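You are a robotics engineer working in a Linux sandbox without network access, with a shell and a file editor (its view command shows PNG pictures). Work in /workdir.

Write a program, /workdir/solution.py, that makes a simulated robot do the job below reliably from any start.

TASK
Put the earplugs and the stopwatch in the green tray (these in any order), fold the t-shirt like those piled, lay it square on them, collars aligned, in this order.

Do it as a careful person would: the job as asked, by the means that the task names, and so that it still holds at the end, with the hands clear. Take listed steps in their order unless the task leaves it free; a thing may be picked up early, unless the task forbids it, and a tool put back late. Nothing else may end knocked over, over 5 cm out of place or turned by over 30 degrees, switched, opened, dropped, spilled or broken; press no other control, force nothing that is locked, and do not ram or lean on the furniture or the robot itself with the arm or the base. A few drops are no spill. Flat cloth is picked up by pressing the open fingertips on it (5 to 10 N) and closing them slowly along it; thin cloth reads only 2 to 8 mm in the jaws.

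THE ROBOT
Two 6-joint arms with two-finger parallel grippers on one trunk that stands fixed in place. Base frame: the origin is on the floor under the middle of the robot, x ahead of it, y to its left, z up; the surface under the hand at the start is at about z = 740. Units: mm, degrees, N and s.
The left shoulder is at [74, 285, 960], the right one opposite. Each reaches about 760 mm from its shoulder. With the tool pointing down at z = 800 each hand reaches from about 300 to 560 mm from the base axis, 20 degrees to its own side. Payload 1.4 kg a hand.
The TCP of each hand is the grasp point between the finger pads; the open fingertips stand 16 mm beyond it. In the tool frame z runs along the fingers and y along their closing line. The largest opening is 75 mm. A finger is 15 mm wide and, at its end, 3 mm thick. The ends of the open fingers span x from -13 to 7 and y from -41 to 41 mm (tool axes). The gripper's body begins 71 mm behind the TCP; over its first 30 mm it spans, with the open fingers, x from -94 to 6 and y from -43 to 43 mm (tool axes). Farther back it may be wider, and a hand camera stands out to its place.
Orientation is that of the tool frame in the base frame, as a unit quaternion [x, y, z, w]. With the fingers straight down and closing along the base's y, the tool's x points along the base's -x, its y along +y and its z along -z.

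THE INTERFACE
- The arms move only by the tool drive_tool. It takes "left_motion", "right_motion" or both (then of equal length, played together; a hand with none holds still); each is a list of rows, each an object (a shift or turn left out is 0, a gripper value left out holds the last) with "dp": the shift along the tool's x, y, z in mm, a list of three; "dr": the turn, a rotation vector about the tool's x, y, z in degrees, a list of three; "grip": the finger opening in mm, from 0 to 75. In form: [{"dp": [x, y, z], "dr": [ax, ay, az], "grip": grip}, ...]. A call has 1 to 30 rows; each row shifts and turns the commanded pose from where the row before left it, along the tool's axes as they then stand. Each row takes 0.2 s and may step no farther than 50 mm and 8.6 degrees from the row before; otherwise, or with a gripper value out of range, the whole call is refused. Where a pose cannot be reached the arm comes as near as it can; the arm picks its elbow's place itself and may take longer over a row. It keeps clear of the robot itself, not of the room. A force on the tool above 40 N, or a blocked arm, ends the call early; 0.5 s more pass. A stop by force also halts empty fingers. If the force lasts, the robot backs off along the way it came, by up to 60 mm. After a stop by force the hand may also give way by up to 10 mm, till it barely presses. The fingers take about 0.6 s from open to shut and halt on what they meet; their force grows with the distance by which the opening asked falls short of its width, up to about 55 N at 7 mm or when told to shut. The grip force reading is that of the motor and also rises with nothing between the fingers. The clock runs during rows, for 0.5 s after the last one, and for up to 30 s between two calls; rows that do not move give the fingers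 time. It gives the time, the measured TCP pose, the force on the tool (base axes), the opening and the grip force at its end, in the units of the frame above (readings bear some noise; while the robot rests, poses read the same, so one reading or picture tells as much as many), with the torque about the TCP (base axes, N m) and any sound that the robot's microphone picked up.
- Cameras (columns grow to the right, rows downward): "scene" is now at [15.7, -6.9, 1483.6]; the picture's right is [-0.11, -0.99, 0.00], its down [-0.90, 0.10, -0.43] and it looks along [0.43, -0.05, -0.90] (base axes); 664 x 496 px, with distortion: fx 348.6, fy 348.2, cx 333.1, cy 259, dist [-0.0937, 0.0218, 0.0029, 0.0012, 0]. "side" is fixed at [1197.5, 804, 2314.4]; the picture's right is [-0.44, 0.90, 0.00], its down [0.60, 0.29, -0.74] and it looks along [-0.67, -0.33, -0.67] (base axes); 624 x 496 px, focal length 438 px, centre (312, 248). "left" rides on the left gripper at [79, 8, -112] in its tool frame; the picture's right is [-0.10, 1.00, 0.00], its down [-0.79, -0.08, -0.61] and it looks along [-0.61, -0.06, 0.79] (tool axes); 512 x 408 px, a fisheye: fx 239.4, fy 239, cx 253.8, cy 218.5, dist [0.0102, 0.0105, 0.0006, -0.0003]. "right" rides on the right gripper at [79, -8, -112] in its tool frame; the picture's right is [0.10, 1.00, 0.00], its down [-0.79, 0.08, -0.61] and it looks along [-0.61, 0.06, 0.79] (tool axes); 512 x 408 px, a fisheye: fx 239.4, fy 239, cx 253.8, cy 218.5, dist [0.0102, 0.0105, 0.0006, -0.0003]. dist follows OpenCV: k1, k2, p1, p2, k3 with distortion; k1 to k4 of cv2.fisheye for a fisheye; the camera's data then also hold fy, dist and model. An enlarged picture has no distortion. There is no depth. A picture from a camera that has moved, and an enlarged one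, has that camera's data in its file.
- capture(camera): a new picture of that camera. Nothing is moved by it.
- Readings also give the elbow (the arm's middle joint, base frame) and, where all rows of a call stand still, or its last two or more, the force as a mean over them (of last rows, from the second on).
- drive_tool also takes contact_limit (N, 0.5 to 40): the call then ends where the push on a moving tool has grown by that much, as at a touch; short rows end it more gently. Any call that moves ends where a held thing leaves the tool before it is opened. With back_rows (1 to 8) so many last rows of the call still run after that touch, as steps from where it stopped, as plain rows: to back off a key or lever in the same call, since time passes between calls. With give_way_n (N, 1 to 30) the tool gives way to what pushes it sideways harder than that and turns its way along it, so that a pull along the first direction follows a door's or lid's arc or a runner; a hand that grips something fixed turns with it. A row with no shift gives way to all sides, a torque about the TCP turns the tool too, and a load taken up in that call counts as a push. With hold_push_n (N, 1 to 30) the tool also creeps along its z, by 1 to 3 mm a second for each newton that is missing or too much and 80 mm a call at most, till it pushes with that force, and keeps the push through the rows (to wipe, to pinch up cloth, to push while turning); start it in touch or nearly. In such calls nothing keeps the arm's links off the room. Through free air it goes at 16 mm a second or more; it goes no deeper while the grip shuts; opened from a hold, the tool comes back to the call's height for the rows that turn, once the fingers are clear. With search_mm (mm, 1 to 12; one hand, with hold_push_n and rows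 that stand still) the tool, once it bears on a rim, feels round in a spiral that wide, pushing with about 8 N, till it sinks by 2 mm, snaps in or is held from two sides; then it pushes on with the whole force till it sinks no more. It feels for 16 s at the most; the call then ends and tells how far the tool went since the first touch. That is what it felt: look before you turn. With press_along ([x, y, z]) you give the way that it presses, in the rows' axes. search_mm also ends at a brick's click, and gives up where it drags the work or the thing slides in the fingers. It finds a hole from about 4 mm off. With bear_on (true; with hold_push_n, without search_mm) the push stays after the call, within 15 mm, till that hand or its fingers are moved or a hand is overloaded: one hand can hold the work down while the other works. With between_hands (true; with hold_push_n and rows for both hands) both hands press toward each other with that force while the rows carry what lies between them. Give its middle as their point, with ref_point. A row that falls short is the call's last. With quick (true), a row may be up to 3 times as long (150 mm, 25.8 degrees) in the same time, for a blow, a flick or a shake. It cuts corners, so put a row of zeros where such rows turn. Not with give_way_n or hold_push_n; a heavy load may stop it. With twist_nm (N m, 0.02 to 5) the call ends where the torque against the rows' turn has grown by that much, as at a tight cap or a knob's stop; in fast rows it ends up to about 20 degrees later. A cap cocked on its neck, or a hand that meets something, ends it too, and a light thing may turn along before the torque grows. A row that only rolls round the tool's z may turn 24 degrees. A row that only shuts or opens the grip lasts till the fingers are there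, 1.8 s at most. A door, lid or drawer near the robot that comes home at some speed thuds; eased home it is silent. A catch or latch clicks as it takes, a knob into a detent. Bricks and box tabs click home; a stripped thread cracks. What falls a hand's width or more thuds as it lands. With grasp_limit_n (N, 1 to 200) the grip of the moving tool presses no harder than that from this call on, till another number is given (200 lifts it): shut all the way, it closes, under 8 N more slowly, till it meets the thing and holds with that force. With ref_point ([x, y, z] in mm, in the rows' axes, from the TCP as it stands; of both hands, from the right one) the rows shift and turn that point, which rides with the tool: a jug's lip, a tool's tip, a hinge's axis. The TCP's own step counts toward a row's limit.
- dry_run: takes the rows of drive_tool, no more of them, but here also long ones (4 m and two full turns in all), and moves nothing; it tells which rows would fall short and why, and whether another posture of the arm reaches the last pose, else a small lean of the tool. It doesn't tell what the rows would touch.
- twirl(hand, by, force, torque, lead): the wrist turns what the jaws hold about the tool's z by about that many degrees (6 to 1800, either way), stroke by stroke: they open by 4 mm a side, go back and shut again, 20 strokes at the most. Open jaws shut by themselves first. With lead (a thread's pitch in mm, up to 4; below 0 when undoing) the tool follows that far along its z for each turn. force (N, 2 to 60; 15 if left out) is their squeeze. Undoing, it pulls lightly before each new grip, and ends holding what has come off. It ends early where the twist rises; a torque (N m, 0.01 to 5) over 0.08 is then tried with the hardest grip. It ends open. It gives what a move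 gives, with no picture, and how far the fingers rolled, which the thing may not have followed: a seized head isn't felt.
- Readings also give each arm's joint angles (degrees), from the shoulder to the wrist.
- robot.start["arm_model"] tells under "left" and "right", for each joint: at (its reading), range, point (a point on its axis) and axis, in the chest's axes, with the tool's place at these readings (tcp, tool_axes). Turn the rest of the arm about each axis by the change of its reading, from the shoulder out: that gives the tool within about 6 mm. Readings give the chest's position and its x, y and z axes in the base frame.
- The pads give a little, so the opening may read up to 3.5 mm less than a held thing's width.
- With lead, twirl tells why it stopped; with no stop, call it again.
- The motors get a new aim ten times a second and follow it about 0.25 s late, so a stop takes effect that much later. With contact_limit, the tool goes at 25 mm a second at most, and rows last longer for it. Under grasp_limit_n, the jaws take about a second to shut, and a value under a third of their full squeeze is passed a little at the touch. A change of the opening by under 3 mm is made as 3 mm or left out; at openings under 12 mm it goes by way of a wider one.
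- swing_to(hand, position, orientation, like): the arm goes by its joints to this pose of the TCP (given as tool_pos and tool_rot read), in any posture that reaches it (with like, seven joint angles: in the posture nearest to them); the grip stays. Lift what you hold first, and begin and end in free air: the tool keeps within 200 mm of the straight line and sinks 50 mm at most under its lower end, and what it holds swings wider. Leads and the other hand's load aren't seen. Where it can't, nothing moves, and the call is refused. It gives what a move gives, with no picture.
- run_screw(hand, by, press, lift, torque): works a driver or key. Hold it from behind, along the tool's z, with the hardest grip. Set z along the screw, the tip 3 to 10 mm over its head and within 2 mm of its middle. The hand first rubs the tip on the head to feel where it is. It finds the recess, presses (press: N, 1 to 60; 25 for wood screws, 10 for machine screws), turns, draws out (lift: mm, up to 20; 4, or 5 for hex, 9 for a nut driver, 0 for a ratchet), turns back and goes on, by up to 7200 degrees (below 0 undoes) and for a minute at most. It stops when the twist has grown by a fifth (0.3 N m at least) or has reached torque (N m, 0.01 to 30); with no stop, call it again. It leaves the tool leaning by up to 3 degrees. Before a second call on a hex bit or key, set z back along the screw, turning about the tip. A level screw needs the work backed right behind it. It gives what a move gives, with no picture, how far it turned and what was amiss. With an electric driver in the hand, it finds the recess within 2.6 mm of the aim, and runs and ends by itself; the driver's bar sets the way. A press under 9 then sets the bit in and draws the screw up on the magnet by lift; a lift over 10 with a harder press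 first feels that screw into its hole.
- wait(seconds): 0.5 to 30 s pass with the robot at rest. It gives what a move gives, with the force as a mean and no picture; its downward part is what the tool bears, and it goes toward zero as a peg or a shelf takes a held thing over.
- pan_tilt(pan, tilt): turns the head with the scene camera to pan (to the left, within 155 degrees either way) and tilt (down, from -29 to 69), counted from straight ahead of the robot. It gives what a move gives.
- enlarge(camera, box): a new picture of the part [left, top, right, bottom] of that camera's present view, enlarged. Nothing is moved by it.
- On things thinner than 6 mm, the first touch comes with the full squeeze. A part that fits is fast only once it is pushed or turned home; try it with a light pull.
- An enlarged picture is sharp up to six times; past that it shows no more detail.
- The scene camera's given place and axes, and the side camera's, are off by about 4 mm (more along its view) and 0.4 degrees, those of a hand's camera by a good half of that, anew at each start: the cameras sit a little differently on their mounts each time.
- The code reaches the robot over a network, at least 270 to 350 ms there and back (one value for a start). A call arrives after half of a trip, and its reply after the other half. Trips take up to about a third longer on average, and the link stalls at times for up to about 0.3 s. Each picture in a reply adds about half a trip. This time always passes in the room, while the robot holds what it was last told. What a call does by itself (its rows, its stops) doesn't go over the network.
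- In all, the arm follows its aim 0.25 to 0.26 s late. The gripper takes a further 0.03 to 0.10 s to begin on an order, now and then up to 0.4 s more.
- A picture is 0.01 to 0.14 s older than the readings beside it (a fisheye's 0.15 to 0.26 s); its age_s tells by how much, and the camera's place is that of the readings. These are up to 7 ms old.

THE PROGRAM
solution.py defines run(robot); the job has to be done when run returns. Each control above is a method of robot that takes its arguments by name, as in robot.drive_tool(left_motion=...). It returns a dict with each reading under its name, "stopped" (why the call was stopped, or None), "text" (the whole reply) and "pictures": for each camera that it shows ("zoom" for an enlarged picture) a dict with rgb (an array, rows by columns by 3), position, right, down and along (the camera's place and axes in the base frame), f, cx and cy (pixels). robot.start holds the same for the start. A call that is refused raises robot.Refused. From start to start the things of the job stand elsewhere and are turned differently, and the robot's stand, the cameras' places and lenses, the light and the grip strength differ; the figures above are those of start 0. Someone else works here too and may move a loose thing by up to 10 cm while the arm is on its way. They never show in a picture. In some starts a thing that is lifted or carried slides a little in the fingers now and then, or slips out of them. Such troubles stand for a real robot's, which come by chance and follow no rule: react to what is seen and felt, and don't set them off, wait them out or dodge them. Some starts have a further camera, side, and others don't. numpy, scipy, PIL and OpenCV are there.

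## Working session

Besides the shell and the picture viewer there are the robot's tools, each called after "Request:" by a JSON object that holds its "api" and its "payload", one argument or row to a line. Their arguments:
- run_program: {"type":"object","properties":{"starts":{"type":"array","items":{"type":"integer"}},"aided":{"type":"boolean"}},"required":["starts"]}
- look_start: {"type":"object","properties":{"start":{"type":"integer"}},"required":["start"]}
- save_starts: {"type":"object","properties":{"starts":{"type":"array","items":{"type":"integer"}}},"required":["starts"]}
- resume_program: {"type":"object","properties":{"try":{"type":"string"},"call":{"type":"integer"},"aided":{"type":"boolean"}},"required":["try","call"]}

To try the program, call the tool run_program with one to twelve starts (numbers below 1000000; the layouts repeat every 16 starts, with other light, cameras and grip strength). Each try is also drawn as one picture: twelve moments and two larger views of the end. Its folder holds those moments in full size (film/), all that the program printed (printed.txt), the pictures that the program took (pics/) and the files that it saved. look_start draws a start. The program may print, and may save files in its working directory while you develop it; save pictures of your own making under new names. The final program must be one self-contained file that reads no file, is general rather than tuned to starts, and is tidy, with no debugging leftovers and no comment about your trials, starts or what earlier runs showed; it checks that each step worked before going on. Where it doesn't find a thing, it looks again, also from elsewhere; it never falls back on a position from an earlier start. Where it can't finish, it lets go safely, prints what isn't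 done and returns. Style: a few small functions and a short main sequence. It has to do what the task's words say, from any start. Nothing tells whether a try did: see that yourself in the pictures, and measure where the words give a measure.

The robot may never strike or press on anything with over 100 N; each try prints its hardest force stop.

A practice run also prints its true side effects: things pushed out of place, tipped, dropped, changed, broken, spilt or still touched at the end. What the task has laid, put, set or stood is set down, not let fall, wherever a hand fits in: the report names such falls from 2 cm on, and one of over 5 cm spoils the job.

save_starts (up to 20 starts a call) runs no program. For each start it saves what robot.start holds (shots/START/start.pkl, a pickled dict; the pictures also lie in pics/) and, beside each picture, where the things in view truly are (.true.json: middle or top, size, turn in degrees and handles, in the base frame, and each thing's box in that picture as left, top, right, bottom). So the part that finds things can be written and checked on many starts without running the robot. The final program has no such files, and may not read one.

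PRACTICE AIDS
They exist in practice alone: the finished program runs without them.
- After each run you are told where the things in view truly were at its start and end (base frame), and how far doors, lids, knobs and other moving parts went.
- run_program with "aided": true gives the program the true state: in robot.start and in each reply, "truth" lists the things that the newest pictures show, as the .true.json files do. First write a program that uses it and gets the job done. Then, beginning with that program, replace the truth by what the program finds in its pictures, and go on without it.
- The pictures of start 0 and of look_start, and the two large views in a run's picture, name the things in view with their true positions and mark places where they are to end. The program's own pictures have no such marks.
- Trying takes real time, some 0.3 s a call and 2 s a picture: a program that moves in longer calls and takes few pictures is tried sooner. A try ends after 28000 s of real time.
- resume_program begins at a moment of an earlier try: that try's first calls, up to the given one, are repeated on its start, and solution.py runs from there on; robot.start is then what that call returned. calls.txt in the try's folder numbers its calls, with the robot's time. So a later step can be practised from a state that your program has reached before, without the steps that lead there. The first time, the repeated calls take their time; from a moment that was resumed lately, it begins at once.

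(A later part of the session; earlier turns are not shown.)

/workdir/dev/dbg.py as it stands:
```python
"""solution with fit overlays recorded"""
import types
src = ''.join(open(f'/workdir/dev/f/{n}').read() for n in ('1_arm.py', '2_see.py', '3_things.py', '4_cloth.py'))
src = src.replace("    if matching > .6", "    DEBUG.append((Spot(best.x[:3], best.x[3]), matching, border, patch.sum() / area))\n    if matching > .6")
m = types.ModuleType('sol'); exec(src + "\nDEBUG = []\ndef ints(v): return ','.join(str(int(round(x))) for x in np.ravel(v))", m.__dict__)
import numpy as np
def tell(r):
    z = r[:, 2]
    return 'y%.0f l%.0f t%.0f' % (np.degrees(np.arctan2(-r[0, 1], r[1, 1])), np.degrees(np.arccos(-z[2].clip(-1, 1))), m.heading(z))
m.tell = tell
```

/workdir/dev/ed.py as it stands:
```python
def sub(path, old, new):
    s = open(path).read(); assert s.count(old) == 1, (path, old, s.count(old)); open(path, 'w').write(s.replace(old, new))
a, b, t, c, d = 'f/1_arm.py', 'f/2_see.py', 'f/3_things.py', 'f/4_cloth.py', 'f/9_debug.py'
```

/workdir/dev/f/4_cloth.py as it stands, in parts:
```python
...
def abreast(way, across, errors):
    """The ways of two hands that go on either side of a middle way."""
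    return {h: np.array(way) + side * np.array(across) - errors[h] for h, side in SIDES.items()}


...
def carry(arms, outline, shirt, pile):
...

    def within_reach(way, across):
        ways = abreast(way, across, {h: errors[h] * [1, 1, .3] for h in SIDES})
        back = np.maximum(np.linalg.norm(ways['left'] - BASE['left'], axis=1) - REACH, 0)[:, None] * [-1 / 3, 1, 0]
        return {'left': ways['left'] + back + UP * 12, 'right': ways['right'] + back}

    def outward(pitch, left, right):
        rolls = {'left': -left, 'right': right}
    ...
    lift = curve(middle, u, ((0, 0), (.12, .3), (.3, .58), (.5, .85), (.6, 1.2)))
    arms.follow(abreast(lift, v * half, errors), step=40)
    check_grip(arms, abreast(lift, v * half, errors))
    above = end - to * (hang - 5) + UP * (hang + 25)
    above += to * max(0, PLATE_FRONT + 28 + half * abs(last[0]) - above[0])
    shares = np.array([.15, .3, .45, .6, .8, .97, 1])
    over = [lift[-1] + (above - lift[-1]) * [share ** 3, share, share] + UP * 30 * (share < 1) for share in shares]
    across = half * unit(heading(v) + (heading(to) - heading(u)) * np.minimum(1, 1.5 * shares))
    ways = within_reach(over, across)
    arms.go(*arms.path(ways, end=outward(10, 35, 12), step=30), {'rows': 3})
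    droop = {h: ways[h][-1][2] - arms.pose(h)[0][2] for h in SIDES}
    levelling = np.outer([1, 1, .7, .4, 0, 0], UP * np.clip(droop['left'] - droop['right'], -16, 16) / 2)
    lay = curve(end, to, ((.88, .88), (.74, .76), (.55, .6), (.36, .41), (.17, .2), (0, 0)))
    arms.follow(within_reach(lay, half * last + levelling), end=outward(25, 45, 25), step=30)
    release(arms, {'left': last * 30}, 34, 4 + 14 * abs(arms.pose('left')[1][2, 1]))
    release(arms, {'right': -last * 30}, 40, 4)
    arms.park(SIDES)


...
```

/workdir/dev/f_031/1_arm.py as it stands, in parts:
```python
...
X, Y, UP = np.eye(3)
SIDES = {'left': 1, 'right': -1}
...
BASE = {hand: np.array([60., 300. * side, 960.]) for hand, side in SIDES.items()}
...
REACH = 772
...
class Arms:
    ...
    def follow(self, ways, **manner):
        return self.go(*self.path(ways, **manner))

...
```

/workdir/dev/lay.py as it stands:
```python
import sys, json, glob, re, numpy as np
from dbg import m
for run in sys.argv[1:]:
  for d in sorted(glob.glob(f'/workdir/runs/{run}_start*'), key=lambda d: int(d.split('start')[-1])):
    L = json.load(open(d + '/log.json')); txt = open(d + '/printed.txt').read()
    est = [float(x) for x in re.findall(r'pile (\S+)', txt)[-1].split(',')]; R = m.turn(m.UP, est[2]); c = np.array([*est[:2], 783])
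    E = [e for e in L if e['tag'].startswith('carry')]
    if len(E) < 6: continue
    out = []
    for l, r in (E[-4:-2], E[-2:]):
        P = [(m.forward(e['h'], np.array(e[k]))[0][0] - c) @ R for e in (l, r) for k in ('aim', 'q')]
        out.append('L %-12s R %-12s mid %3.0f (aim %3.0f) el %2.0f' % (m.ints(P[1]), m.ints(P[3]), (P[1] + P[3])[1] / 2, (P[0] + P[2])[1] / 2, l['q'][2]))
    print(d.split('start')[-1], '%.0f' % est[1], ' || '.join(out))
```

View /workdir/view/a.png

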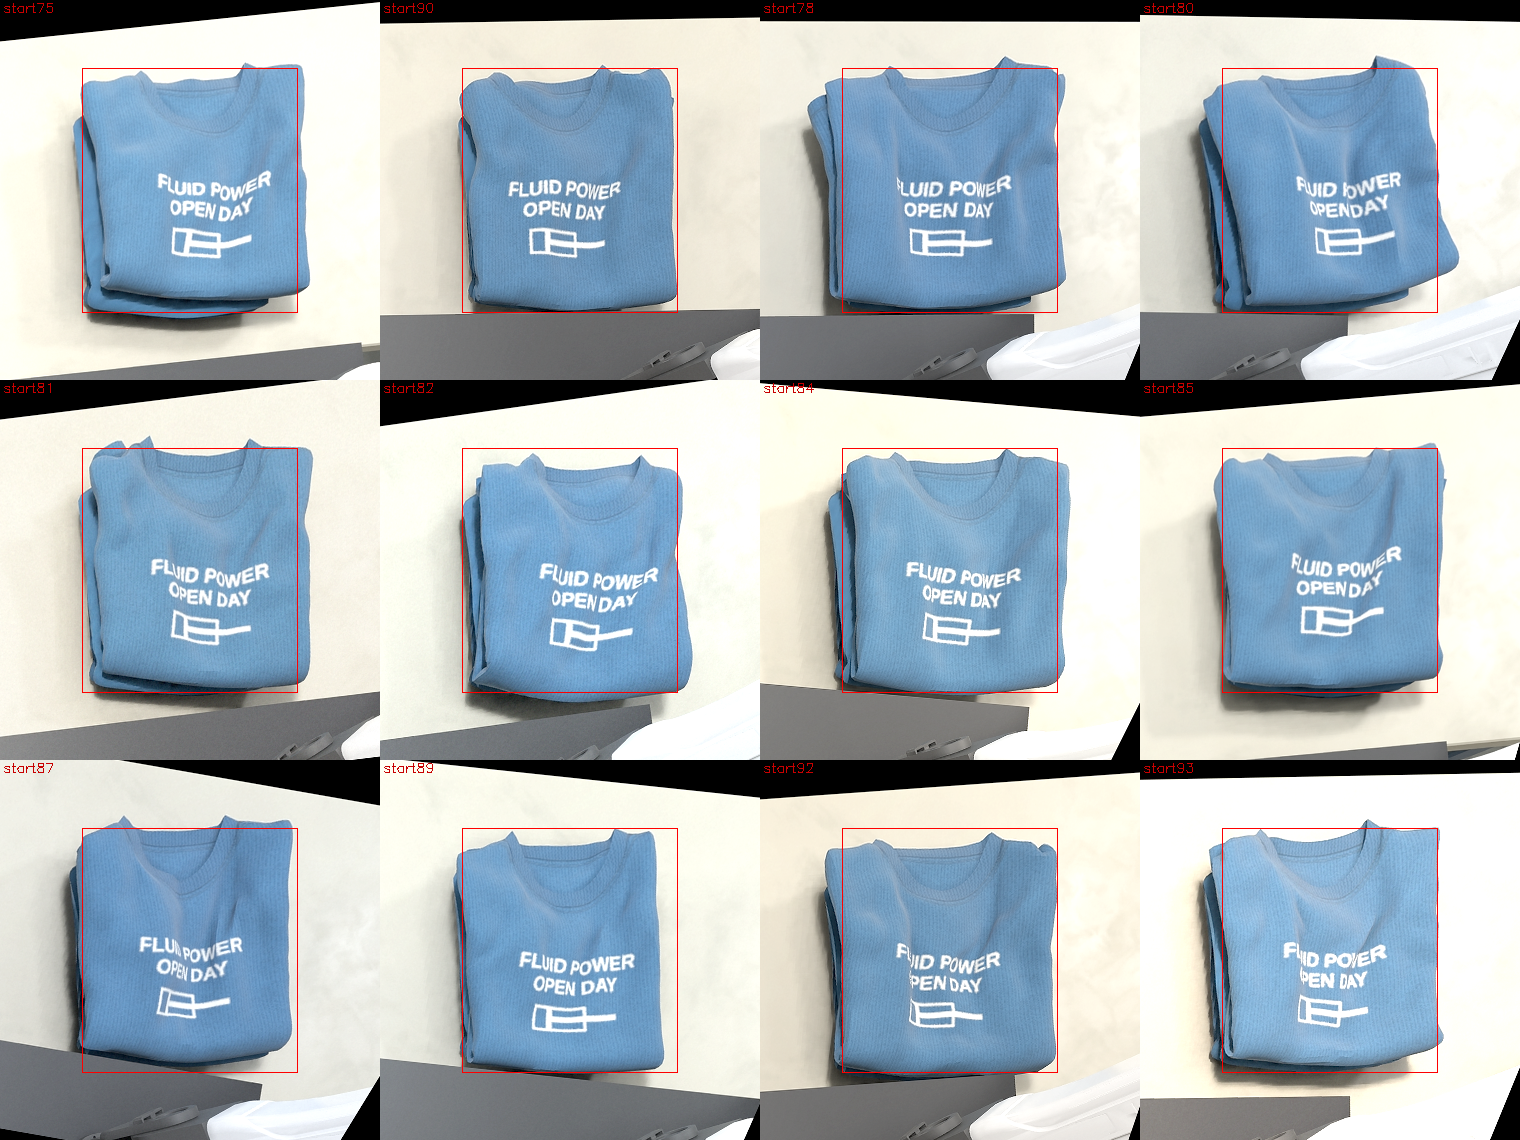

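```bash
cd /workdir/dev; python - <<'E'
from ed import *
sub(c, '''
    def within_reach(way, across):
        ways = abreast(way, across, {h: errors[h] * [1, 1, .3] for h in SIDES})
        back = np.maximum(np.linalg.norm(ways['left'] - BASE['left'], axis=1) - REACH, 0)[:, None] * [-1 / 3, 1, 0]
        return {'left': ways['left'] + back + UP * 12, 'right': ways['right'] + back}
''', '''    aloft = {h: errors[h] * [1, 1, .3] - UP * 12 * (h == 'left') for h in SIDES}  # the left hand comes in lower
    too_far = np.linalg.norm(end + last * half + UP * 8 - aloft['left'] - BASE['left']) - REACH
    end += max(too_far, 0) * (Y - X / 3)
''')
sub(c, "ways = within_reach(over, across)", "ways = abreast(over, across, aloft)")
sub(c, "arms.follow(within_reach(lay, half * last + levelling), end", "arms.follow(abreast(lay, half * last + levelling, aloft), end")
E
sed -i "s/# the left hand comes in lower/# the stretched left arm sags/" f/4_cloth.py; sed -n '/^def carry/,/^def lies/p' f/4_cloth.py; awk 'length>120' f/[1-4]*.py; sh mk.sh; python fake8.py 0 13 2>&1 | tail -22
```

```text
def carry(arms, outline, shirt, pile):
    """Takes both halves at the sides near the collar, lets the shirt hang, and lays it on the pile fold first."""
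    u, v, to, last = shirt.u, left_of(shirt.u), pile.u, left_of(pile.u)
    outs = {h: side * v for h, side in SIDES.items()}
    rims = {h: rim(outline, u, outs[h], shirt.middle @ u + shirt.length / 2 - 64) for h in SIDES}
    bite = np.clip(((rims['left'] - rims['right']) @ v - 114) / 2, 44, 62)
    held = {h: rims[h] - outs[h] * bite for h in SIDES}
    errors = pinch(arms, outline, held, outs, bite + 12, dict.fromkeys(SIDES, heading(u)), sweep=1, stack=5, least=5.6)
    middle, half = (held['left'] + held['right']) / 2, (held['left'] - held['right']) @ v / 2 + 6
    hang = (middle - shirt.middle) @ u + shirt.length / 2
    end = pile.middle + to * (hang - shirt.length / 2 + 6) + last * ((middle - shirt.middle) @ v / 2 - 5)
    aloft = {h: errors[h] * [1, 1, .3] - UP * 12 * (h == 'left') for h in SIDES}  # the stretched left arm sags
    too_far = np.linalg.norm(end + last * half + UP * 8 - aloft['left'] - BASE['left']) - REACH
    end += max(too_far, 0) * (Y - X / 3)

    def outward(pitch, left, right):
        rolls = {'left': -left, 'right': right}
        return {h: turn(UP, heading(to)) @ turn(X, rolls[h]) @ tool(0, pitch) for h in SIDES}

    def curve(foot, ahead, shares):
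        return [foot - ahead * hang * x + UP * (hang * z + 20) for x, z in shares]

    lift = curve(middle, u, ((0, 0), (.12, .3), (.3, .58), (.5, .85), (.6, 1.2)))
    arms.follow(abreast(lift, v * half, errors), step=40)
    check_grip(arms, abreast(lift, v * half, errors))
    above = end - to * (hang - 5) + UP * (hang + 25)
    above += to * max(0, PLATE_FRONT + 28 + half * abs(last[0]) - above[0])
    shares = np.array([.15, .3, .45, .6, .8, .97, 1])
    over = [lift[-1] + (above - lift[-1]) * [share ** 3, share, share] + UP * 30 * (share < 1) for share in shares]
    across = half * unit(heading(v) + (heading(to) - heading(u)) * np.minimum(1, 1.5 * shares))
    ways = abreast(over, across, aloft)
    arms.go(*arms.path(ways, end=outward(10, 35, 12), step=30), {'rows': 3})
    droop = {h: ways[h][-1][2] - arms.pose(h)[0][2] for h in SIDES}
    levelling = np.outer([1, 1, .7, .4, 0, 0], UP * np.clip(droop['left'] - droop['right'], -16, 16) / 2)
    lay = curve(end, to, ((.88, .88), (.74, .76), (.55, .6), (.36, .41), (.17, .2), (0, 0)))
    arms.follow(abreast(lay, half * last + levelling, aloft), end=outward(25, 45, 25), step=30)
    release(arms, {'left': last * 30}, 34, 4 + 14 * abs(arms.pose('left')[1][2, 1]))
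    release(arms, {'right': -last * 30}, 40, 4)
    arms.park(SIDES)


def lies_square(arms, pile):

== 0
pile 307,-449,1,199 see -1,2,2/-77 see 0,0,-1/-77 | r stop 500,-392 -64,14>0,14 gap 48 off 0,0,0 put 274,159,740 off -2,-4,-14 F -1
[drop -15 tilt 1] see 2,2,3/63 see 0,0,-1/64 | l stop 272,157 -84,6>-4,6 gap 48 off 0,0,0 put 543,319,740 off -3,0,-13 F 0
[drop -15 tilt 1] see 0,0,-1 see 0,0,0 | r earp 576,-532 0,28>0,28 gap 48 off 0,0,0 put 274,159,740 off -3,-7,-15 F -1
[drop -14 tilt 2] see 0,-1,-1 see 0,0,0 | l earp 270,151 0,4>-4,4 gap 48 off 0,0,0 put 466,321,741 off -2,0,-12 F 0
[drop -11 tilt 0] sleeve 4 sleeve 4 strip 683,-62,205 collar 4 4 
packet 414,-101,-180,231,210 _round 4 
packet 335,-61,-11,232,211 pile 307,-449,1,199 [l4 r4] [l4 r4] [l4 r4] [l4 r4]  4 4 0,0,1 0,-1,1 
packet 305,-459,2,228,199 
T 308 cpu 52 apart 43 {'jar': array([-41.,   1.,   0.]), 'sw': array([37., -0.,  0.])}

== 13
pile 331,-449,-1,199 see 0,3,2/86 see 1,0,-1/86 | r stop 550,-468 -76,34>0,34 gap 48 off 0,0,0 put 274,159,740 off -3,-7,-16 F -1
[drop -17 tilt 2] see 1,2,3/66 see 0,0,-1/66 | l stop 271,154 -80,6>-4,6 gap 48 off 0,0,0 put 542,319,740 off -3,0,-13 F 0
[drop -15 tilt 1] see 0,0,0 see 0,0,0 | r earp 772,-371 0,58>0,58 gap 48 off 0,0,0 put 274,159,740 off -3,-7,-19 F -1
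[drop -18 tilt 2] see 0,0,0 see 0,0,0 | l earp 270,150 0,4>-4,4 gap 48 off 0,0,0 put 466,321,741 off -2,0,-12 F 0
[drop -11 tilt 0] sleeve 4 sleeve 4 strip 683,-62,205 collar 4 4 
packet 414,-101,-180,231,210 _round 4 
packet 335,-61,-11,232,211 pile 331,-449,-1,199 [l4 r4] [l4 r4] [l4 r4] [l4 r4]  4 4 0,0,1 0,-1,1 
packet 329,-459,-2,227,198 
T 309 cpu 64 apart 44 {'jar': array([-42.,   1.,   0.]), 'sw': array([36., -0.,  0.])}
```

```bash
cd /workdir/dev; rm -rf f_032; cp -r f f_032; python lay.py 031 2>&1 | head -30
```

```text
75 -310 L -110,54,205  R -109,-73,194 mid  -9 (aim -13) el 39 || L 51,55,29     R 53,-74,18    mid  -9 (aim -10) el 54
78 -392 L -98,59,196   R -103,-67,191 mid  -4 (aim  -4) el 31 || L 59,57,31     R 57,-72,15    mid  -7 (aim  -7) el 34
80 -452 L -100,49,203  R -111,-61,192 mid  -6 (aim  -7) el 27 || L 52,53,41     R 51,-62,22    mid  -5 (aim   5) el 27
81 -306 L -112,46,199  R -107,-66,196 mid -10 (aim -11) el 43 || L 50,46,35     R 49,-67,14    mid -10 (aim  -7) el 58
82 -437 L -101,72,188  R -110,-60,185 mid   6 (aim   3) el 31 || L 56,68,21     R 47,-62,14    mid   3 (aim   2) el 28
84 -372 L -103,54,196  R -112,-65,190 mid  -5 (aim  -9) el 28 || L 49,53,29     R 44,-69,17    mid  -8 (aim -11) el 48
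85 -382 L -106,73,204  R -106,-69,191 mid   2 (aim  -2) el 27 || L 54,79,25     R 49,-63,15    mid   8 (aim   6) el 30
87 -376 L -106,58,202  R -111,-59,191 mid  -0 (aim   0) el 32 || L 46,59,28     R 47,-64,19    mid  -3 (aim  -6) el 51
89 -255 L -111,61,202  R -114,-63,200 mid  -1 (aim  -1) el 65 || L 56,68,21     R 44,-64,17    mid   2 (aim   2) el 90
90 -283 L -109,60,195  R -104,-59,188 mid   0 (aim  -1) el 60 || L 44,59,29     R 52,-62,15    mid  -1 (aim   4) el 80
92 -407 L -88,51,195   R -90,-68,188  mid  -9 (aim  -9) el 30 || L 56,47,33     R 55,-72,16    mid -12 (aim -11) el 29
93 -449 L -103,61,191  R -115,-67,184 mid  -3 (aim  -7) el 30 || L 40,64,30     R 37,-66,21    mid  -1 (aim   3) el 29
```

Request:
{"api": "run_program", "payload": {
  "starts": [80,96,109,98,94,108,95,91,97,99,100,106],
  "aided": true
}}

```text
start 80: the program ran to its end; ended at 362 s after 166 calls; force stops 0; side effects: none; picture: runs/032_start80/film.png
truly, at the start (base frame, mm): earplugs middle [576.0, -532.0, 762.0], turned -110.0 degrees; odds tray top [505.0, 320.0, 744.0], turned 0.0 degrees; stopwatch middle [500.0, -392.0, 750.0], turned 13.0 degrees; blue t-shirt middle [444.0, -70.0, 742.0], its own corners (two of the hem, then the upper outer ends) [[191.0, -261.0, 742.0], [178.0, 103.0, 742.0], [561.0, 209.0, 743.0], [580.0, -340.0, 743.0]], the middle of its top edge [668.0, -62.0, 742.0], 100% lying open; folded blue t-shirt middle [303.0, -453.0, 771.0], turned -89.0 degrees; folded blue t-shirt middle [312.0, -460.0, 750.0], turned -91.0 degrees; green tray middle [505.0, 320.0, 757.0], turned 0.0 degrees
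truly, at the end (base frame, mm): earplugs middle [461.0, 318.0, 766.0], turned 18.0 degrees; odds tray top [505.0, 320.0, 744.0], turned 0.0 degrees; stopwatch middle [536.0, 319.0, 754.0], turned -90.0 degrees; blue t-shirt middle [304.0, -446.0, 796.0], its own corners (two of the hem, then the upper outer ends) [[390.0, -345.0, 788.0], [406.0, -513.0, 786.0], [360.0, -442.0, 795.0], [338.0, -437.0, 786.0]], the middle of its top edge [424.0, -457.0, 783.0], 28% lying open; folded blue t-shirt middle [304.0, -447.0, 771.0], turned -84.0 degrees; folded blue t-shirt middle [317.0, -450.0, 750.0], turned -87.0 degrees; green tray middle [505.0, 320.0, 757.0], turned 0.0 degrees; plug-on coil middle [162.0, -1010.0, 753.0], turned -90.0 degrees
pile 304,-452,1,207 see 5,-7,-2/-78 see -4,-1,-1/-78 | r stop 500,-392 -64,14>0,14 gap 49.6 off -1,1,2 put 274,161,740 off 0,-2,2 F 11
see -4,-15,1/63 see -2,0,0/62 | l stop 278,142 -80,8>-4,8 gap 49.8 off -2,1,1 put 543,318,743 off -2,-1,0 F 8
see 5,-9,-1 see 0,-1,0 | r earp 577,-532 0,28>0,28 gap 46.9 off 1,-1,-2 put 274,160,740 off -1,2,3 F 9
see 1,-18,-1 see -5,2,0 | l earp 278,143 0,2>-4,2 gap 47.8 off 1,1,2 put 466,318,742 off -2,-1,-3 F 6
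sleeve 4.1 sleeve 4.6 strip 682,-70,212 collar 2.7 3.6 
packet 412,-96,-178,238,242 _round 4.2 
packet 347,-47,-21,232,245 pile 304,-452,1,207  8.5 8.8 -5,10,0 -3,-1,1 
packet 307,-457,5,231,216

start 96: the program ran to its end; ended at 352 s after 165 calls; force stops 0; side effects: none; picture: runs/032_start96/film.png
truly, at the start (base frame, mm): earplugs middle [576.0, -532.0, 762.0], turned -110.0 degrees; odds tray top [505.0, 320.0, 744.0], turned 0.0 degrees; stopwatch middle [500.0, -392.0, 750.0], turned 13.0 degrees; blue t-shirt middle [444.0, -70.0, 742.0], its own corners (two of the hem, then the upper outer ends) [[191.0, -261.0, 742.0], [178.0, 103.0, 742.0], [561.0, 209.0, 743.0], [580.0, -340.0, 743.0]], the middle of its top edge [668.0, -62.0, 742.0], 100% lying open; folded blue t-shirt middle [303.0, -453.0, 771.0], turned -89.0 degrees; folded blue t-shirt middle [312.0, -460.0, 750.0], turned -91.0 degrees; green tray middle [505.0, 320.0, 757.0], turned 0.0 degrees
truly, at the end (base frame, mm): earplugs middle [459.0, 323.0, 766.0], turned 17.0 degrees; odds tray top [505.0, 320.0, 744.0], turned 0.0 degrees; stopwatch middle [536.0, 323.0, 754.0], turned -92.0 degrees; blue t-shirt middle [316.0, -446.0, 796.0], its own corners (two of the hem, then the upper outer ends) [[412.0, -353.0, 790.0], [413.0, -526.0, 788.0], [360.0, -416.0, 799.0], [322.0, -443.0, 786.0]], the middle of its top edge [433.0, -441.0, 782.0], 26% lying open; folded blue t-shirt middle [303.0, -447.0, 771.0], turned -84.0 degrees; folded blue t-shirt middle [316.0, -450.0, 750.0], turned -87.0 degrees; green tray middle [505.0, 320.0, 757.0], turned 0.0 degrees; plug-on coil middle [162.0, -1010.0, 753.0], turned -90.0 degrees
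pile 309,-454,2,208 see 2,-8,0/-76 see -2,0,-1/-77 | r stop 505,-391 -64,14>0,14 gap 49.6 off -1,1,1 put 272,162,740 off -1,-2,5 F 8
see 3,-18,1/64 see -3,1,-1/64 | l stop 273,145 -76,6>-4,6 gap 50.2 off -2,1,0 put 540,323,743 off -2,0,-3 F 6
see 1,-7,0 see -3,0,1 | r earp 584,-532 0,30>0,30 gap 47.6 off -2,0,0 put 271,162,740 off -1,1,5 F 9
see 3,-13,-1 see -1,-1,-1 | l earp 272,147 0,2>-4,2 gap 47.8 off -2,1,1 put 463,322,742 off 0,-1,-4 F 5
sleeve 4.0 sleeve 3.4 strip 687,-60,201 [l2.0 r3.6] collar 2.0 3.6 end l 1.6 
packet 424,-83,-175,231,225 _round 3.8 
packet 347,-35,-15,226,223 pile 309,-454,2,208  9.6 8.0 -3,5,6 0,0,2 
packet 316,-459,5,245,217

start 109: the program ran to its end; ended at 377 s after 172 calls; force stops 0; side effects: none; picture: runs/032_start109/film.png
truly, at the start (base frame, mm): earplugs middle [772.0, -371.0, 762.0], turned 26.0 degrees; odds tray top [505.0, 320.0, 744.0], turned 0.0 degrees; stopwatch middle [550.0, -468.0, 750.0], turned -4.0 degrees; blue t-shirt middle [444.0, -70.0, 742.0], its own corners (two of the hem, then the upper outer ends) [[191.0, -261.0, 742.0], [178.0, 103.0, 742.0], [561.0, 209.0, 743.0], [580.0, -340.0, 743.0]], the middle of its top edge [668.0, -62.0, 742.0], 100% lying open; folded blue t-shirt middle [327.0, -453.0, 771.0], turned -91.0 degrees; folded blue t-shirt middle [336.0, -462.0, 750.0], turned -94.0 degrees; green tray middle [505.0, 320.0, 757.0], turned 0.0 degrees
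truly, at the end (base frame, mm): earplugs middle [467.0, 321.0, 766.0], turned 131.0 degrees; odds tray top [505.0, 320.0, 744.0], turned 0.0 degrees; stopwatch middle [538.0, 322.0, 754.0], turned -90.0 degrees; blue t-shirt middle [327.0, -440.0, 795.0], its own corners (two of the hem, then the upper outer ends) [[431.0, -367.0, 788.0], [414.0, -532.0, 787.0], [346.0, -423.0, 797.0], [345.0, -457.0, 786.0]], the middle of its top edge [445.0, -443.0, 788.0], 27% lying open; folded blue t-shirt middle [329.0, -450.0, 771.0], turned -90.0 degrees; folded blue t-shirt middle [338.0, -459.0, 750.0], turned -92.0 degrees; green tray middle [505.0, 320.0, 757.0], turned 0.0 degrees; plug-on coil middle [162.0, -1010.0, 753.0], turned -90.0 degrees
pile 335,-439,-1,201 see -7,-22,-2/87 see 1,2,0/87 | r stop 556,-452 -72,32>0,32 gap 49.8 off -1,-1,0 put 274,165,740 off -1,-1,0 F 6
see -7,-15,-4/62 see 0,-1,1/62 | l stop 275,165 -80,8>-4,8 gap 49.4 off 4,0,1 put 546,321,740 off -1,-1,-1 F 6
see 1,-16,-1 see -1,1,0 | r earp 777,-357 0,58>0,58 gap 48.6 off -5,-3,-13 put 274,165,740 off 3,4,1 F 5
see -3,-8,-1 see -1,-1,0 | l earp 279,171 0,2>-4,2 gap 47.5 off 0,0,0 put 470,321,740 off 1,-1,1 F 7
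sleeve 3.4 sleeve 4.6 strip 686,-48,204 [l1.5 r4.6] collar 2.3 4.2 
packet 421,-72,-175,238,218 _round 5.7 
packet 349,-46,-17,230,215 pile 335,-439,-1,201  9.5 9.1 0,5,3 10,7,-1 
packet 339,-437,-3,225,200

start 98: the program ran to its end; ended at 379 s after 167 calls; force stops 0; side effects: none; picture: runs/032_start98/film.png
truly, at the start (base frame, mm): earplugs middle [679.0, -493.0, 762.0], turned -138.0 degrees; odds tray top [505.0, 320.0, 744.0], turned 0.0 degrees; stopwatch middle [545.0, -482.0, 750.0], turned -63.0 degrees; blue t-shirt middle [444.0, -70.0, 742.0], its own corners (two of the hem, then the upper outer ends) [[191.0, -261.0, 742.0], [178.0, 103.0, 742.0], [561.0, 209.0, 743.0], [580.0, -340.0, 743.0]], the middle of its top edge [668.0, -62.0, 742.0], 100% lying open; folded blue t-shirt middle [316.0, -426.0, 771.0], turned -98.0 degrees; folded blue t-shirt middle [325.0, -442.0, 750.0], turned -101.0 degrees; green tray middle [505.0, 320.0, 757.0], turned 0.0 degrees
truly, at the end (base frame, mm): earplugs middle [463.0, 319.0, 766.0], turned -19.0 degrees; odds tray top [505.0, 320.0, 744.0], turned 0.0 degrees; stopwatch middle [535.0, 322.0, 754.0], turned 92.0 degrees; blue t-shirt middle [311.0, -420.0, 795.0], its own corners (two of the hem, then the upper outer ends) [[407.0, -353.0, 787.0], [389.0, -523.0, 787.0], [361.0, -397.0, 797.0], [358.0, -414.0, 786.0]], the middle of its top edge [431.0, -446.0, 783.0], 28% lying open; folded blue t-shirt middle [317.0, -425.0, 771.0], turned -98.0 degrees; folded blue t-shirt middle [325.0, -441.0, 750.0], turned -101.0 degrees; green tray middle [505.0, 320.0, 757.0], turned 0.0 degrees
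pile 312,-428,-8,203 see 16,-2,-2/27 see -3,0,0/27 | r stop 540,-484 48,22>0,22 gap 49.7 off 0,0,2 put 274,155,740 off 3,1,0 F 5
see 0,10,-2/65 see 3,-1,0/66 | l stop 275,137 -80,6>0,6 gap 49.7 off -1,-1,0 put 540,321,744 off -1,2,0 F 8
see 18,-6,2 see -4,1,1 | r earp 674,-496 0,52>0,52 gap 47.9 off 1,-1,1 put 274,155,740 off 3,7,5 F 8
see 3,11,1 see 2,0,0 | l earp 277,141 0,4>0,4 gap 48.2 off -1,0,0 put 463,319,743 off -1,0,1 F 9
sleeve 4.0 sleeve 4.3 strip 675,-56,201 collar 4.0 4.3 
packet 408,-105,-175,241,224 _round 4.3 
packet 324,-98,-24,231,225 pile 312,-428,-8,203  9.0 9.4 -4,-7,-5 0,-2,-2 
packet 313,-433,-6,226,214

start 94: the program ran to its end; ended at 363 s after 165 calls; force stops 0; side effects: none; picture: runs/032_start94/film.png
truly, at the start (base frame, mm): earplugs middle [535.0, -560.0, 762.0], turned 6.0 degrees; odds tray top [505.0, 320.0, 744.0], turned 0.0 degrees; stopwatch middle [537.0, -395.0, 750.0], turned -138.0 degrees; blue t-shirt middle [444.0, -70.0, 742.0], its own corners (two of the hem, then the upper outer ends) [[191.0, -261.0, 742.0], [178.0, 103.0, 742.0], [561.0, 209.0, 743.0], [580.0, -340.0, 743.0]], the middle of its top edge [668.0, -62.0, 742.0], 100% lying open; folded blue t-shirt middle [300.0, -392.0, 771.0], turned -90.0 degrees; folded blue t-shirt middle [309.0, -401.0, 750.0], turned -93.0 degrees; green tray middle [505.0, 320.0, 757.0], turned 0.0 degrees
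truly, at the end (base frame, mm): earplugs middle [457.0, 316.0, 766.0], turned 143.0 degrees; odds tray top [505.0, 320.0, 744.0], turned 0.0 degrees; stopwatch middle [535.0, 313.0, 754.0], turned 100.0 degrees; blue t-shirt middle [301.0, -381.0, 796.0], its own corners (two of the hem, then the upper outer ends) [[408.0, -297.0, 786.0], [394.0, -466.0, 786.0], [345.0, -354.0, 800.0], [314.0, -377.0, 786.0]], the middle of its top edge [417.0, -389.0, 783.0], 28% lying open; folded blue t-shirt middle [301.0, -391.0, 771.0], turned -90.0 degrees; folded blue t-shirt middle [310.0, -399.0, 750.0], turned -92.0 degrees; green tray middle [505.0, 320.0, 757.0], turned 0.0 degrees
pile 297,-392,0,203 see 11,-20,-1 see -4,1,1 | r earp 531,-559 0,24>0,24 gap 47.3 off 1,0,1 put 274,156,740 off -3,-5,1 F 10
see 4,-7,0 see -2,0,-2 | l earp 280,125 0,6>0,6 gap 47.3 off 1,0,1 put 462,319,742 off -3,0,-4 F 6
see 11,-11,1/-49 see -4,0,-1/-49 | r stop 532,-395 -36,12>0,12 gap 49.6 off 0,0,3 put 274,156,740 off -3,-2,3 F 11
see 5,-12,1/63 see -3,0,-1/61 | l stop 282,129 -80,6>0,6 gap 49.9 off -1,1,1 put 540,319,744 off -3,0,-5 F 6
sleeve 3.8 sleeve 3.8 strip 678,-70,215 [l2.6 r2.0] collar 2.6 2.0 end l 1.7 
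packet 416,-112,-180,240,230 _round 4.1 
packet 354,-46,-9,228,225 pile 297,-392,0,203  8.7 7.8 -7,2,1 1,-1,2 
packet 302,-394,-1,230,212

start 108: the program ran to its end; ended at 365 s after 167 calls; force stops 0; side effects: none; picture: runs/032_start108/film.png
truly, at the start (base frame, mm): earplugs middle [708.0, -354.0, 762.0], turned -62.0 degrees; odds tray top [505.0, 370.0, 744.0], turned 0.0 degrees; stopwatch middle [534.0, -364.0, 750.0], turned -90.0 degrees; blue t-shirt middle [444.0, -20.0, 742.0], its own corners (two of the hem, then the upper outer ends) [[191.0, -211.0, 742.0], [178.0, 153.0, 742.0], [561.0, 259.0, 743.0], [580.0, -290.0, 743.0]], the middle of its top edge [668.0, -12.0, 742.0], 100% lying open; folded blue t-shirt middle [297.0, -413.0, 771.0], turned -94.0 degrees; folded blue t-shirt middle [306.0, -425.0, 750.0], turned -96.0 degrees; green tray middle [505.0, 370.0, 757.0], turned 0.0 degrees
truly, at the end (base frame, mm): earplugs middle [463.0, 371.0, 766.0], turned 38.0 degrees; odds tray top [505.0, 370.0, 744.0], turned 0.0 degrees; stopwatch middle [538.0, 370.0, 754.0], turned 88.0 degrees; blue t-shirt middle [295.0, -417.0, 796.0], its own corners (two of the hem, then the upper outer ends) [[404.0, -351.0, 788.0], [370.0, -501.0, 794.0], [345.0, -392.0, 797.0], [329.0, -403.0, 788.0]], the middle of its top edge [412.0, -421.0, 785.0], 26% lying open; folded blue t-shirt middle [297.0, -411.0, 771.0], turned -92.0 degrees; folded blue t-shirt middle [306.0, -422.0, 750.0], turned -95.0 degrees; green tray middle [505.0, 370.0, 757.0], turned 0.0 degrees; plug-on coil middle [162.0, -960.0, 753.0], turned -90.0 degrees
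pile 298,-413,-3,205 see 5,-4,-2/-0 see -3,-1,1/-1 | r stop 534,-362 8,24>0,24 gap 49.3 off 1,2,1 put 273,212,740 off 2,3,4 F 8
see 1,-7,3/69 see 0,2,0/69 | l stop 276,207 -84,8>-8,8 gap 49.6 off 0,-1,0 put 541,370,748 off -3,-2,-2 F 6
see 5,-6,0 see 0,-1,0 | r earp 709,-352 0,50>0,50 gap 48.0 off 2,1,0 put 273,212,740 off 3,7,5 F 7
see 2,-11,0 see -2,0,0 | l earp 274,207 0,0>-8,0 gap 48.0 off -1,0,1 put 465,371,745 off -2,0,-2 F 7
sleeve 3.1 sleeve 2.8 strip 681,7,194 [l3.1 r1.9] collar 3.1 1.9 end r 1.9 
packet 436,-16,-177,237,224 _round 3.7 
packet 338,2,-17,237,224 pile 298,-413,-3,205  6.8 9.9 0,5,-1 -2,-2,-3 
packet 302,-422,-2,229,214

start 95: the program ran to its end; ended at 360 s after 168 calls; force stops 0; side effects: none; picture: runs/032_start95/film.png
truly, at the start (base frame, mm): earplugs middle [689.0, -348.0, 762.0], turned 107.0 degrees; odds tray top [505.0, 470.0, 744.0], turned 0.0 degrees; stopwatch middle [464.0, -489.0, 750.0], turned 71.0 degrees; blue t-shirt middle [444.0, 80.0, 742.0], its own corners (two of the hem, then the upper outer ends) [[191.0, -111.0, 742.0], [178.0, 253.0, 742.0], [561.0, 359.0, 743.0], [580.0, -190.0, 743.0]], the middle of its top edge [668.0, 88.0, 742.0], 100% lying open; folded blue t-shirt middle [335.0, -284.0, 771.0], turned -107.0 degrees; folded blue t-shirt middle [341.0, -295.0, 750.0], turned -110.0 degrees; plug-on coil middle [162.0, -860.0, 753.0], turned -90.0 degrees; plug-on coil middle [162.0, -915.0, 753.0], turned -82.0 degrees
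truly, at the end (base frame, mm): earplugs middle [466.0, 469.0, 766.0], turned -179.0 degrees; odds tray top [505.0, 470.0, 744.0], turned 0.0 degrees; stopwatch middle [534.0, 468.0, 754.0], turned 91.0 degrees; blue t-shirt middle [331.0, -285.0, 795.0], its own corners (two of the hem, then the upper outer ends) [[448.0, -233.0, 788.0], [394.0, -393.0, 788.0], [385.0, -258.0, 806.0], [356.0, -252.0, 793.0]], the middle of its top edge [439.0, -334.0, 786.0], 28% lying open; plug-on coil middle [162.0, -860.0, 753.0], turned -90.0 degrees; green tray middle [505.0, 470.0, 757.0], turned 0.0 degrees; plug-on coil middle [162.0, -915.0, 753.0], turned -82.0 degrees; folded blue t-shirt middle [335.0, -284.0, 771.0], turned -107.0 degrees; folded blue t-shirt middle [341.0, -295.0, 750.0], turned -110.0 degrees; plug-on coil middle [162.0, -973.0, 753.0], turned -96.0 degrees
pile 328,-289,-17,200 see 13,1,-1/-20 see 0,1,-2/-21 | r stop 456,-494 4,46>0,46 gap 49.3 off -2,0,-1 put 275,305,740 off 4,5,11 F 8
see 1,8,-2/71 see 1,-1,-1/71 | l stop 280,294 72,12>-20,12 gap 49.3 off -5,-1,0 put 541,465,744 off -3,-3,-1 F 5
see 14,5,-2 see 0,0,1 | r earp 681,-355 0,46>0,46 gap 47.6 off 1,-2,1 put 275,305,740 off 2,3,5 F 7
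see -1,6,2 see 0,0,-1 | l earp 277,292 0,0>-24,0 gap 47.9 off -5,0,1 put 463,465,744 off 0,-2,2 F 10
sleeve 3.1 sleeve 2.4 strip 677,84,198 collar 3.8 3.1 
packet 413,67,-177,245,218 _round 5.9 
packet 337,86,-7,232,218 pile 328,-289,-17,200  9.8 9.4 -2,-6,1 -1,-3,0 
packet 328,-295,-17,229,210

start 91: the program ran to its end; ended at 381 s after 177 calls; force stops 0; side effects: none; picture: runs/032_start91/film.png
truly, at the start (base frame, mm): earplugs middle [555.0, -331.0, 762.0], turned -1.0 degrees; odds tray top [555.0, 470.0, 744.0], turned 0.0 degrees; stopwatch middle [561.0, -462.0, 750.0], turned 17.0 degrees; blue t-shirt middle [494.0, 80.0, 742.0], its own corners (two of the hem, then the upper outer ends) [[241.0, -111.0, 742.0], [228.0, 253.0, 742.0], [611.0, 359.0, 743.0], [630.0, -190.0, 743.0]], the middle of its top edge [718.0, 88.0, 742.0], 100% lying open; folded blue t-shirt middle [347.0, -315.0, 771.0], turned -96.0 degrees; folded blue t-shirt middle [356.0, -328.0, 750.0], turned -98.0 degrees
truly, at the end (base frame, mm): earplugs middle [516.0, 472.0, 766.0], turned 3.0 degrees; odds tray top [555.0, 470.0, 744.0], turned 0.0 degrees; stopwatch middle [585.0, 473.0, 754.0], turned 91.0 degrees; blue t-shirt middle [343.0, -322.0, 795.0], its own corners (two of the hem, then the upper outer ends) [[446.0, -232.0, 787.0], [441.0, -422.0, 786.0], [380.0, -280.0, 804.0], [339.0, -310.0, 787.0]], the middle of its top edge [453.0, -321.0, 789.0], 27% lying open; plug-on coil middle [212.0, -860.0, 753.0], turned -90.0 degrees; plug-on coil middle [212.0, -915.0, 753.0], turned -82.0 degrees; green tray middle [555.0, 470.0, 757.0], turned 0.0 degrees; folded blue t-shirt middle [347.0, -314.0, 771.0], turned -96.0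 degrees; folded blue t-shirt middle [356.0, -328.0, 750.0], turned -98.0 degrees; plug-on coil middle [212.0, -973.0, 753.0], turned -96.0 degrees; plug-on coil middle [212.0, -1028.0, 753.0], turned -86.0 degrees
pile 357,-314,-5,199 see -10,9,-5 see 1,-3,1 | r earp 564,-331 64,48>0,48 gap 48.4 off -1,-1,0 put 305,303,740 off -1,1,-4 F 3
see -11,8,1 see 0,2,0 | l earp 297,298 0,8>-20,8 gap 48.4 off -3,0,1 put 513,472,743 off -1,-2,2 F 8
see -8,-6,-9/-74 see 3,-4,1/-74 | r stop 570,-460 -56,48>0,48 gap 49.0 off 2,2,3 put 305,303,740 off 1,3,1 F 6
see -9,9,-5/68 see 0,2,0/68 | l stop 301,302 64,26>-16,26 gap 49.3 off -2,0,1 put 591,475,743 off -3,-1,-3 F 7
near 2.8 3.4 sleeve 4.2 sleeve 3.6 strip 680,91,197 collar 3.1 3.4 
packet 412,97,178,233,219 _round 4.5 
packet 348,128,1,222,221 pile 357,-314,-5,199  8.4 8.7 6,-4,3 9,4,-4 
packet 356,-326,-2,225,207

start 97: the program ran to its end; ended at 376 s after 178 calls; force stops 0; side effects: none; picture: runs/032_start97/film.png
truly, at the start (base frame, mm): earplugs middle [564.0, -327.0, 762.0], turned 26.0 degrees; odds tray top [505.0, 470.0, 744.0], turned 0.0 degrees; stopwatch middle [549.0, -232.0, 750.0], turned 89.0 degrees; blue t-shirt middle [444.0, 80.0, 742.0], its own corners (two of the hem, then the upper outer ends) [[191.0, -111.0, 742.0], [178.0, 253.0, 742.0], [561.0, 359.0, 743.0], [580.0, -190.0, 743.0]], the middle of its top edge [668.0, 88.0, 742.0], 100% lying open; folded blue t-shirt middle [321.0, -303.0, 771.0], turned -97.0 degrees; folded blue t-shirt middle [329.0, -318.0, 750.0], turned -99.0 degrees
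truly, at the end (base frame, mm): earplugs middle [462.0, 473.0, 766.0], turned 146.0 degrees; odds tray top [505.0, 470.0, 744.0], turned 0.0 degrees; stopwatch middle [537.0, 479.0, 754.0], turned 91.0 degrees; blue t-shirt middle [319.0, -304.0, 795.0], its own corners (two of the hem, then the upper outer ends) [[440.0, -261.0, 788.0], [415.0, -384.0, 795.0], [357.0, -292.0, 793.0], [371.0, -315.0, 786.0]], the middle of its top edge [431.0, -302.0, 789.0], 28% lying open; green tray middle [505.0, 470.0, 757.0], turned 0.0 degrees; plug-on coil middle [162.0, -860.0, 753.0], turned -90.0 degrees; plug-on coil middle [162.0, -915.0, 753.0], turned -82.0 degrees; folded blue t-shirt middle [322.0, -302.0, 771.0], turned -96.0 degrees; folded blue t-shirt middle [330.0, -316.0, 750.0], turned -98.0 degrees; plug-on coil middle [162.0, -973.0, 753.0], turned -96.0 degrees
pile 329,-295,-6,200 see -4,-7,-1 see 0,-1,0 | r earp 571,-319 -52,46>0,48 gap 49.0 off 0,0,1 put 275,317,740 off 2,7,9 F 6
see 3,-4,0 see -3,-1,-1 | l earp 286,328 0,0>-24,0 gap 47.9 off -3,0,0 put 470,481,739 off 0,1,2 F 10
see -6,-6,-1/-1 see -1,-2,1/-3 | r stop 555,-224 -12,32>0,42 gap 50.0 off -1,0,1 put 275,317,740 off 3,7,11 F 7
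see 3,-1,1/73 see -4,-1,-1/72 | l stop 287,324 68,16>-20,16 gap 50.2 off -5,0,1 put 548,479,745 off -2,-1,1 F 9
sleeve 4.1 sleeve 3.7 near 3.7 3.7 strip 671,117,211 [l1.9 r3.2] collar 1.9 3.2 end l 1.9 end r 1.9 
packet 391,115,-176,238,235 _round 4.1 
packet 361,133,-8,237,232 pile 329,-295,-6,200  6.6 10.4 2,11,4 4,1,-9 
packet 332,-301,-3,235,205

start 99: the program ran to its end; ended at 381 s after 177 calls; force stops 0; side effects: none; picture: runs/032_start99/film.png
truly, at the start (base frame, mm): earplugs middle [624.0, -451.0, 762.0], turned -145.0 degrees; odds tray top [505.0, 470.0, 744.0], turned 0.0 degrees; stopwatch middle [536.0, -267.0, 750.0], turned 127.0 degrees; blue t-shirt middle [444.0, 80.0, 742.0], its own corners (two of the hem, then the upper outer ends) [[191.0, -111.0, 742.0], [178.0, 253.0, 742.0], [561.0, 359.0, 743.0], [580.0, -190.0, 743.0]], the middle of its top edge [668.0, 88.0, 742.0], 100% lying open; folded blue t-shirt middle [308.0, -247.0, 771.0], turned -92.0 degrees; folded blue t-shirt middle [317.0, -258.0, 750.0], turned -95.0 degrees; plug-on coil middle [162.0, -860.0, 753.0], turned -90.0 degrees
truly, at the end (base frame, mm): earplugs middle [465.0, 469.0, 766.0], turned -57.0 degrees; odds tray top [505.0, 470.0, 744.0], turned 0.0 degrees; stopwatch middle [545.0, 470.0, 754.0], turned 86.0 degrees; blue t-shirt middle [311.0, -259.0, 795.0], its own corners (two of the hem, then the upper outer ends) [[425.0, -193.0, 788.0], [401.0, -334.0, 791.0], [357.0, -225.0, 800.0], [339.0, -265.0, 786.0]], the middle of its top edge [424.0, -258.0, 787.0], 26% lying open; green tray middle [505.0, 470.0, 757.0], turned 0.0 degrees; plug-on coil middle [162.0, -860.0, 753.0], turned -90.0 degrees; plug-on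 coil middle [162.0, -915.0, 753.0], turned -82.0 degrees; plug-on coil middle [162.0, -973.0, 753.0], turned -96.0 degrees; folded blue t-shirt middle [308.0, -246.0, 771.0], turned -92.0 degrees; folded blue t-shirt middle [317.0, -256.0, 750.0], turned -94.0 degrees
pile 314,-252,-1,203 see 0,6,-3/39 see -1,1,0/39 | r stop 543,-272 36,32>0,40 gap 49.7 off 3,-1,4 put 272,308,740 off -1,3,3 F 7
see 9,-7,-1/73 see -5,3,-2/74 | l stop 271,299 76,14>-20,14 gap 50.5 off -5,-1,2 put 544,479,746 off 1,-1,-2 F 6
see -3,0,-1 see 1,1,0 | r earp 633,-458 0,46>0,46 gap 48.0 off 0,-1,2 put 272,306,740 off 2,4,4 F 6
see 1,-4,1 see -3,1,-1 | l earp 274,298 0,0>-24,0 gap 48.4 off -1,-1,2 put 466,480,739 off 0,1,4 F 9
sleeve 4.1 sleeve 3.9 near 3.8 4.1 strip 671,99,199 collar 2.7 3.6 end l 1.7 
packet 394,79,180,237,218 _round 4.6 
packet 347,119,0,231,216 pile 315,-252,-1,203  8.3 9.2 4,5,3 2,-2,1 
packet 318,-262,0,240,215

start 100: the program ran to its end; ended at 354 s after 170 calls; force stops 1, the hardest at 40 N; side effects: none; picture: runs/032_start100/film.png
truly, at the start (base frame, mm): earplugs middle [573.0, -492.0, 762.0], turned 88.0 degrees; odds tray top [505.0, 370.0, 744.0], turned 0.0 degrees; stopwatch middle [549.0, -407.0, 750.0], turned 6.0 degrees; blue t-shirt middle [444.0, -20.0, 742.0], its own corners (two of the hem, then the upper outer ends) [[191.0, -211.0, 742.0], [178.0, 153.0, 742.0], [561.0, 259.0, 743.0], [580.0, -290.0, 743.0]], the middle of its top edge [668.0, -12.0, 742.0], 100% lying open; folded blue t-shirt middle [306.0, -377.0, 771.0], turned -85.0 degrees; folded blue t-shirt middle [320.0, -381.0, 750.0], turned -87.0 degrees; green tray middle [505.0, 370.0, 757.0], turned 0.0 degrees
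truly, at the end (base frame, mm): earplugs middle [465.0, 370.0, 766.0], turned -170.0 degrees; odds tray top [505.0, 370.0, 744.0], turned 0.0 degrees; stopwatch middle [539.0, 367.0, 754.0], turned 90.0 degrees; blue t-shirt middle [304.0, -388.0, 794.0], its own corners (two of the hem, then the upper outer ends) [[388.0, -286.0, 787.0], [401.0, -465.0, 789.0], [351.0, -348.0, 802.0], [316.0, -374.0, 789.0]], the middle of its top edge [425.0, -385.0, 782.0], 28% lying open; folded blue t-shirt middle [306.0, -377.0, 771.0], turned -84.0 degrees; folded blue t-shirt middle [320.0, -380.0, 750.0], turned -87.0 degrees; green tray middle [505.0, 370.0, 757.0], turned 0.0 degrees; plug-on coil middle [162.0, -960.0, 753.0], turned -90.0 degrees; plug-on coil middle [162.0, -1015.0, 753.0], turned -82.0 degrees
pile 303,-369,5,203 see 2,-5,-3 see 2,-2,-1 | r earp 568,-484 0,26>0,26 gap 48.4 off 1,0,2 put 275,215,740 off 2,1,1 F 6
see -2,-11,0 see -1,0,0 | l earp 266,236 4,-2>-12,-2 gap 48.4 off -3,1,1 put 466,372,743 off 0,-1,-1 F 7
see -1,-13,-9/-84 see 3,-1,2/-83 | r stop 543,-399 -72,24>0,24 gap 49.9 off -1,0,0 put 276,215,740 off -4,-3,-2 F 7
see 4,-9,-3/67 see -1,2,0/66 | l stop 261,222 88,8>-8,8 gap 49.5 off 1,0,0 put 542,369,743 off -1,0,-2 F 8
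sleeve 3.5 sleeve 2.9 strip 677,-6,200 collar 3.3 3.7 
packet 432,-27,180,236,221 NOREG STOP close_on<pinch stopped in row 4 (left hand): the force on the tool passed its limit at 40 N (the readings  | _round 4.2 
packet 352,12,-8,233,219 pile 303,-369,5,203  8.6 9.0 -5,5,3 4,9,-6 
packet 305,-383,4,228,220

start 106: the program ran to its end; ended at 493 s after 229 calls; force stops 0; side effects: none; picture: runs/032_start106/film.png
truly, at the start (base frame, mm): earplugs middle [759.0, -222.0, 762.0], turned 80.0 degrees; odds tray top [505.0, 470.0, 744.0], turned 0.0 degrees; stopwatch middle [518.0, -434.0, 750.0], turned -42.0 degrees; blue t-shirt middle [444.0, 80.0, 742.0], its own corners (two of the hem, then the upper outer ends) [[191.0, -111.0, 742.0], [178.0, 253.0, 742.0], [561.0, 359.0, 743.0], [580.0, -190.0, 743.0]], the middle of its top edge [668.0, 88.0, 742.0], 100% lying open; folded blue t-shirt middle [302.0, -283.0, 771.0], turned -91.0 degrees; folded blue t-shirt middle [311.0, -292.0, 750.0], turned -93.0 degrees; green tray middle [505.0, 470.0, 757.0], turned 0.0 degrees; plug-on coil middle [162.0, -860.0, 753.0], turned -90.0 degrees
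truly, at the end (base frame, mm): earplugs middle [470.0, 476.0, 766.0], turned 135.0 degrees; odds tray top [505.0, 470.0, 744.0], turned 0.0 degrees; stopwatch middle [547.0, 473.0, 754.0], turned -90.0 degrees; blue t-shirt middle [300.0, -287.0, 794.0], its own corners (two of the hem, then the upper outer ends) [[404.0, -215.0, 788.0], [385.0, -374.0, 797.0], [342.0, -258.0, 803.0], [313.0, -282.0, 790.0]], the middle of its top edge [420.0, -258.0, 781.0], 29% lying open; plug-on coil middle [162.0, -860.0, 753.0], turned -90.0 degrees; green tray middle [505.0, 470.0, 757.0], turned 0.0 degrees; plug-on coil middle [162.0, -915.0, 753.0], turned -82.0 degrees; folded blue t-shirt middle [302.0, -282.0, 771.0], turned -90.0 degrees; folded blue t-shirt middle [311.0, -290.0, 750.0], turned -93.0 degrees; plug-on coil middle [162.0, -973.0, 753.0], turned -96.0 degrees
pile 301,-272,0,200 see 8,-7,1/47 see 2,-4,-1/47 | r stop 516,-420 64,48>0,48 gap 49.8 off 0,-1,0 put 274,321,740 off 2,1,-1 F 6
see 10,-9,-1/70 see -3,0,-1/71 | l stop 269,328 64,14>-20,14 gap 49.7 off -1,0,0 put 546,476,742 off 4,2,1 F 6
see 12,-15,-3 see -1,-3,1 | r earp 757,-208 0,58>0,58 gap 49.0 off 1,1,1 put 274,321,740 off 2,4,2 F 4
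see 6,-12,2 see -1,0,-2 | l earp 269,333 4,-2>-24,-2 gap 47.4 off -4,0,-2 put 472,480,743 off 2,0,0 F 7
sleeve 4.4 sleeve 3.9 strip 680,105,206 NOREG [l0.0 r3.9] [l0.0] [l0.0] end l 0.0 strip 692,96,211 NOREG STOP close_on<pinch stopped in row 9 (right hand): the arm was blocked; the commanded pose is now the measured  | [l0.0 r2.8] [l1.8] collar 1.8 2.8 STOP fold_collar<fold_in_half stopped in row 8 (left hand): the held thing left the tool; the commanded pose is now the   | end l 0.0 near 3.0 5.5 strip 671,66,209 [l0.0 r3.4] [l0.0] collar 3.2 3.4 end l 1.6 
packet 398,113,176,249,241 _round 5.5 
packet 347,155,-3,239,244 pile 301,-272,0,200  9.0 8.9 -2,11,2 0,7,-4 
packet 305,-280,3,237,206
```

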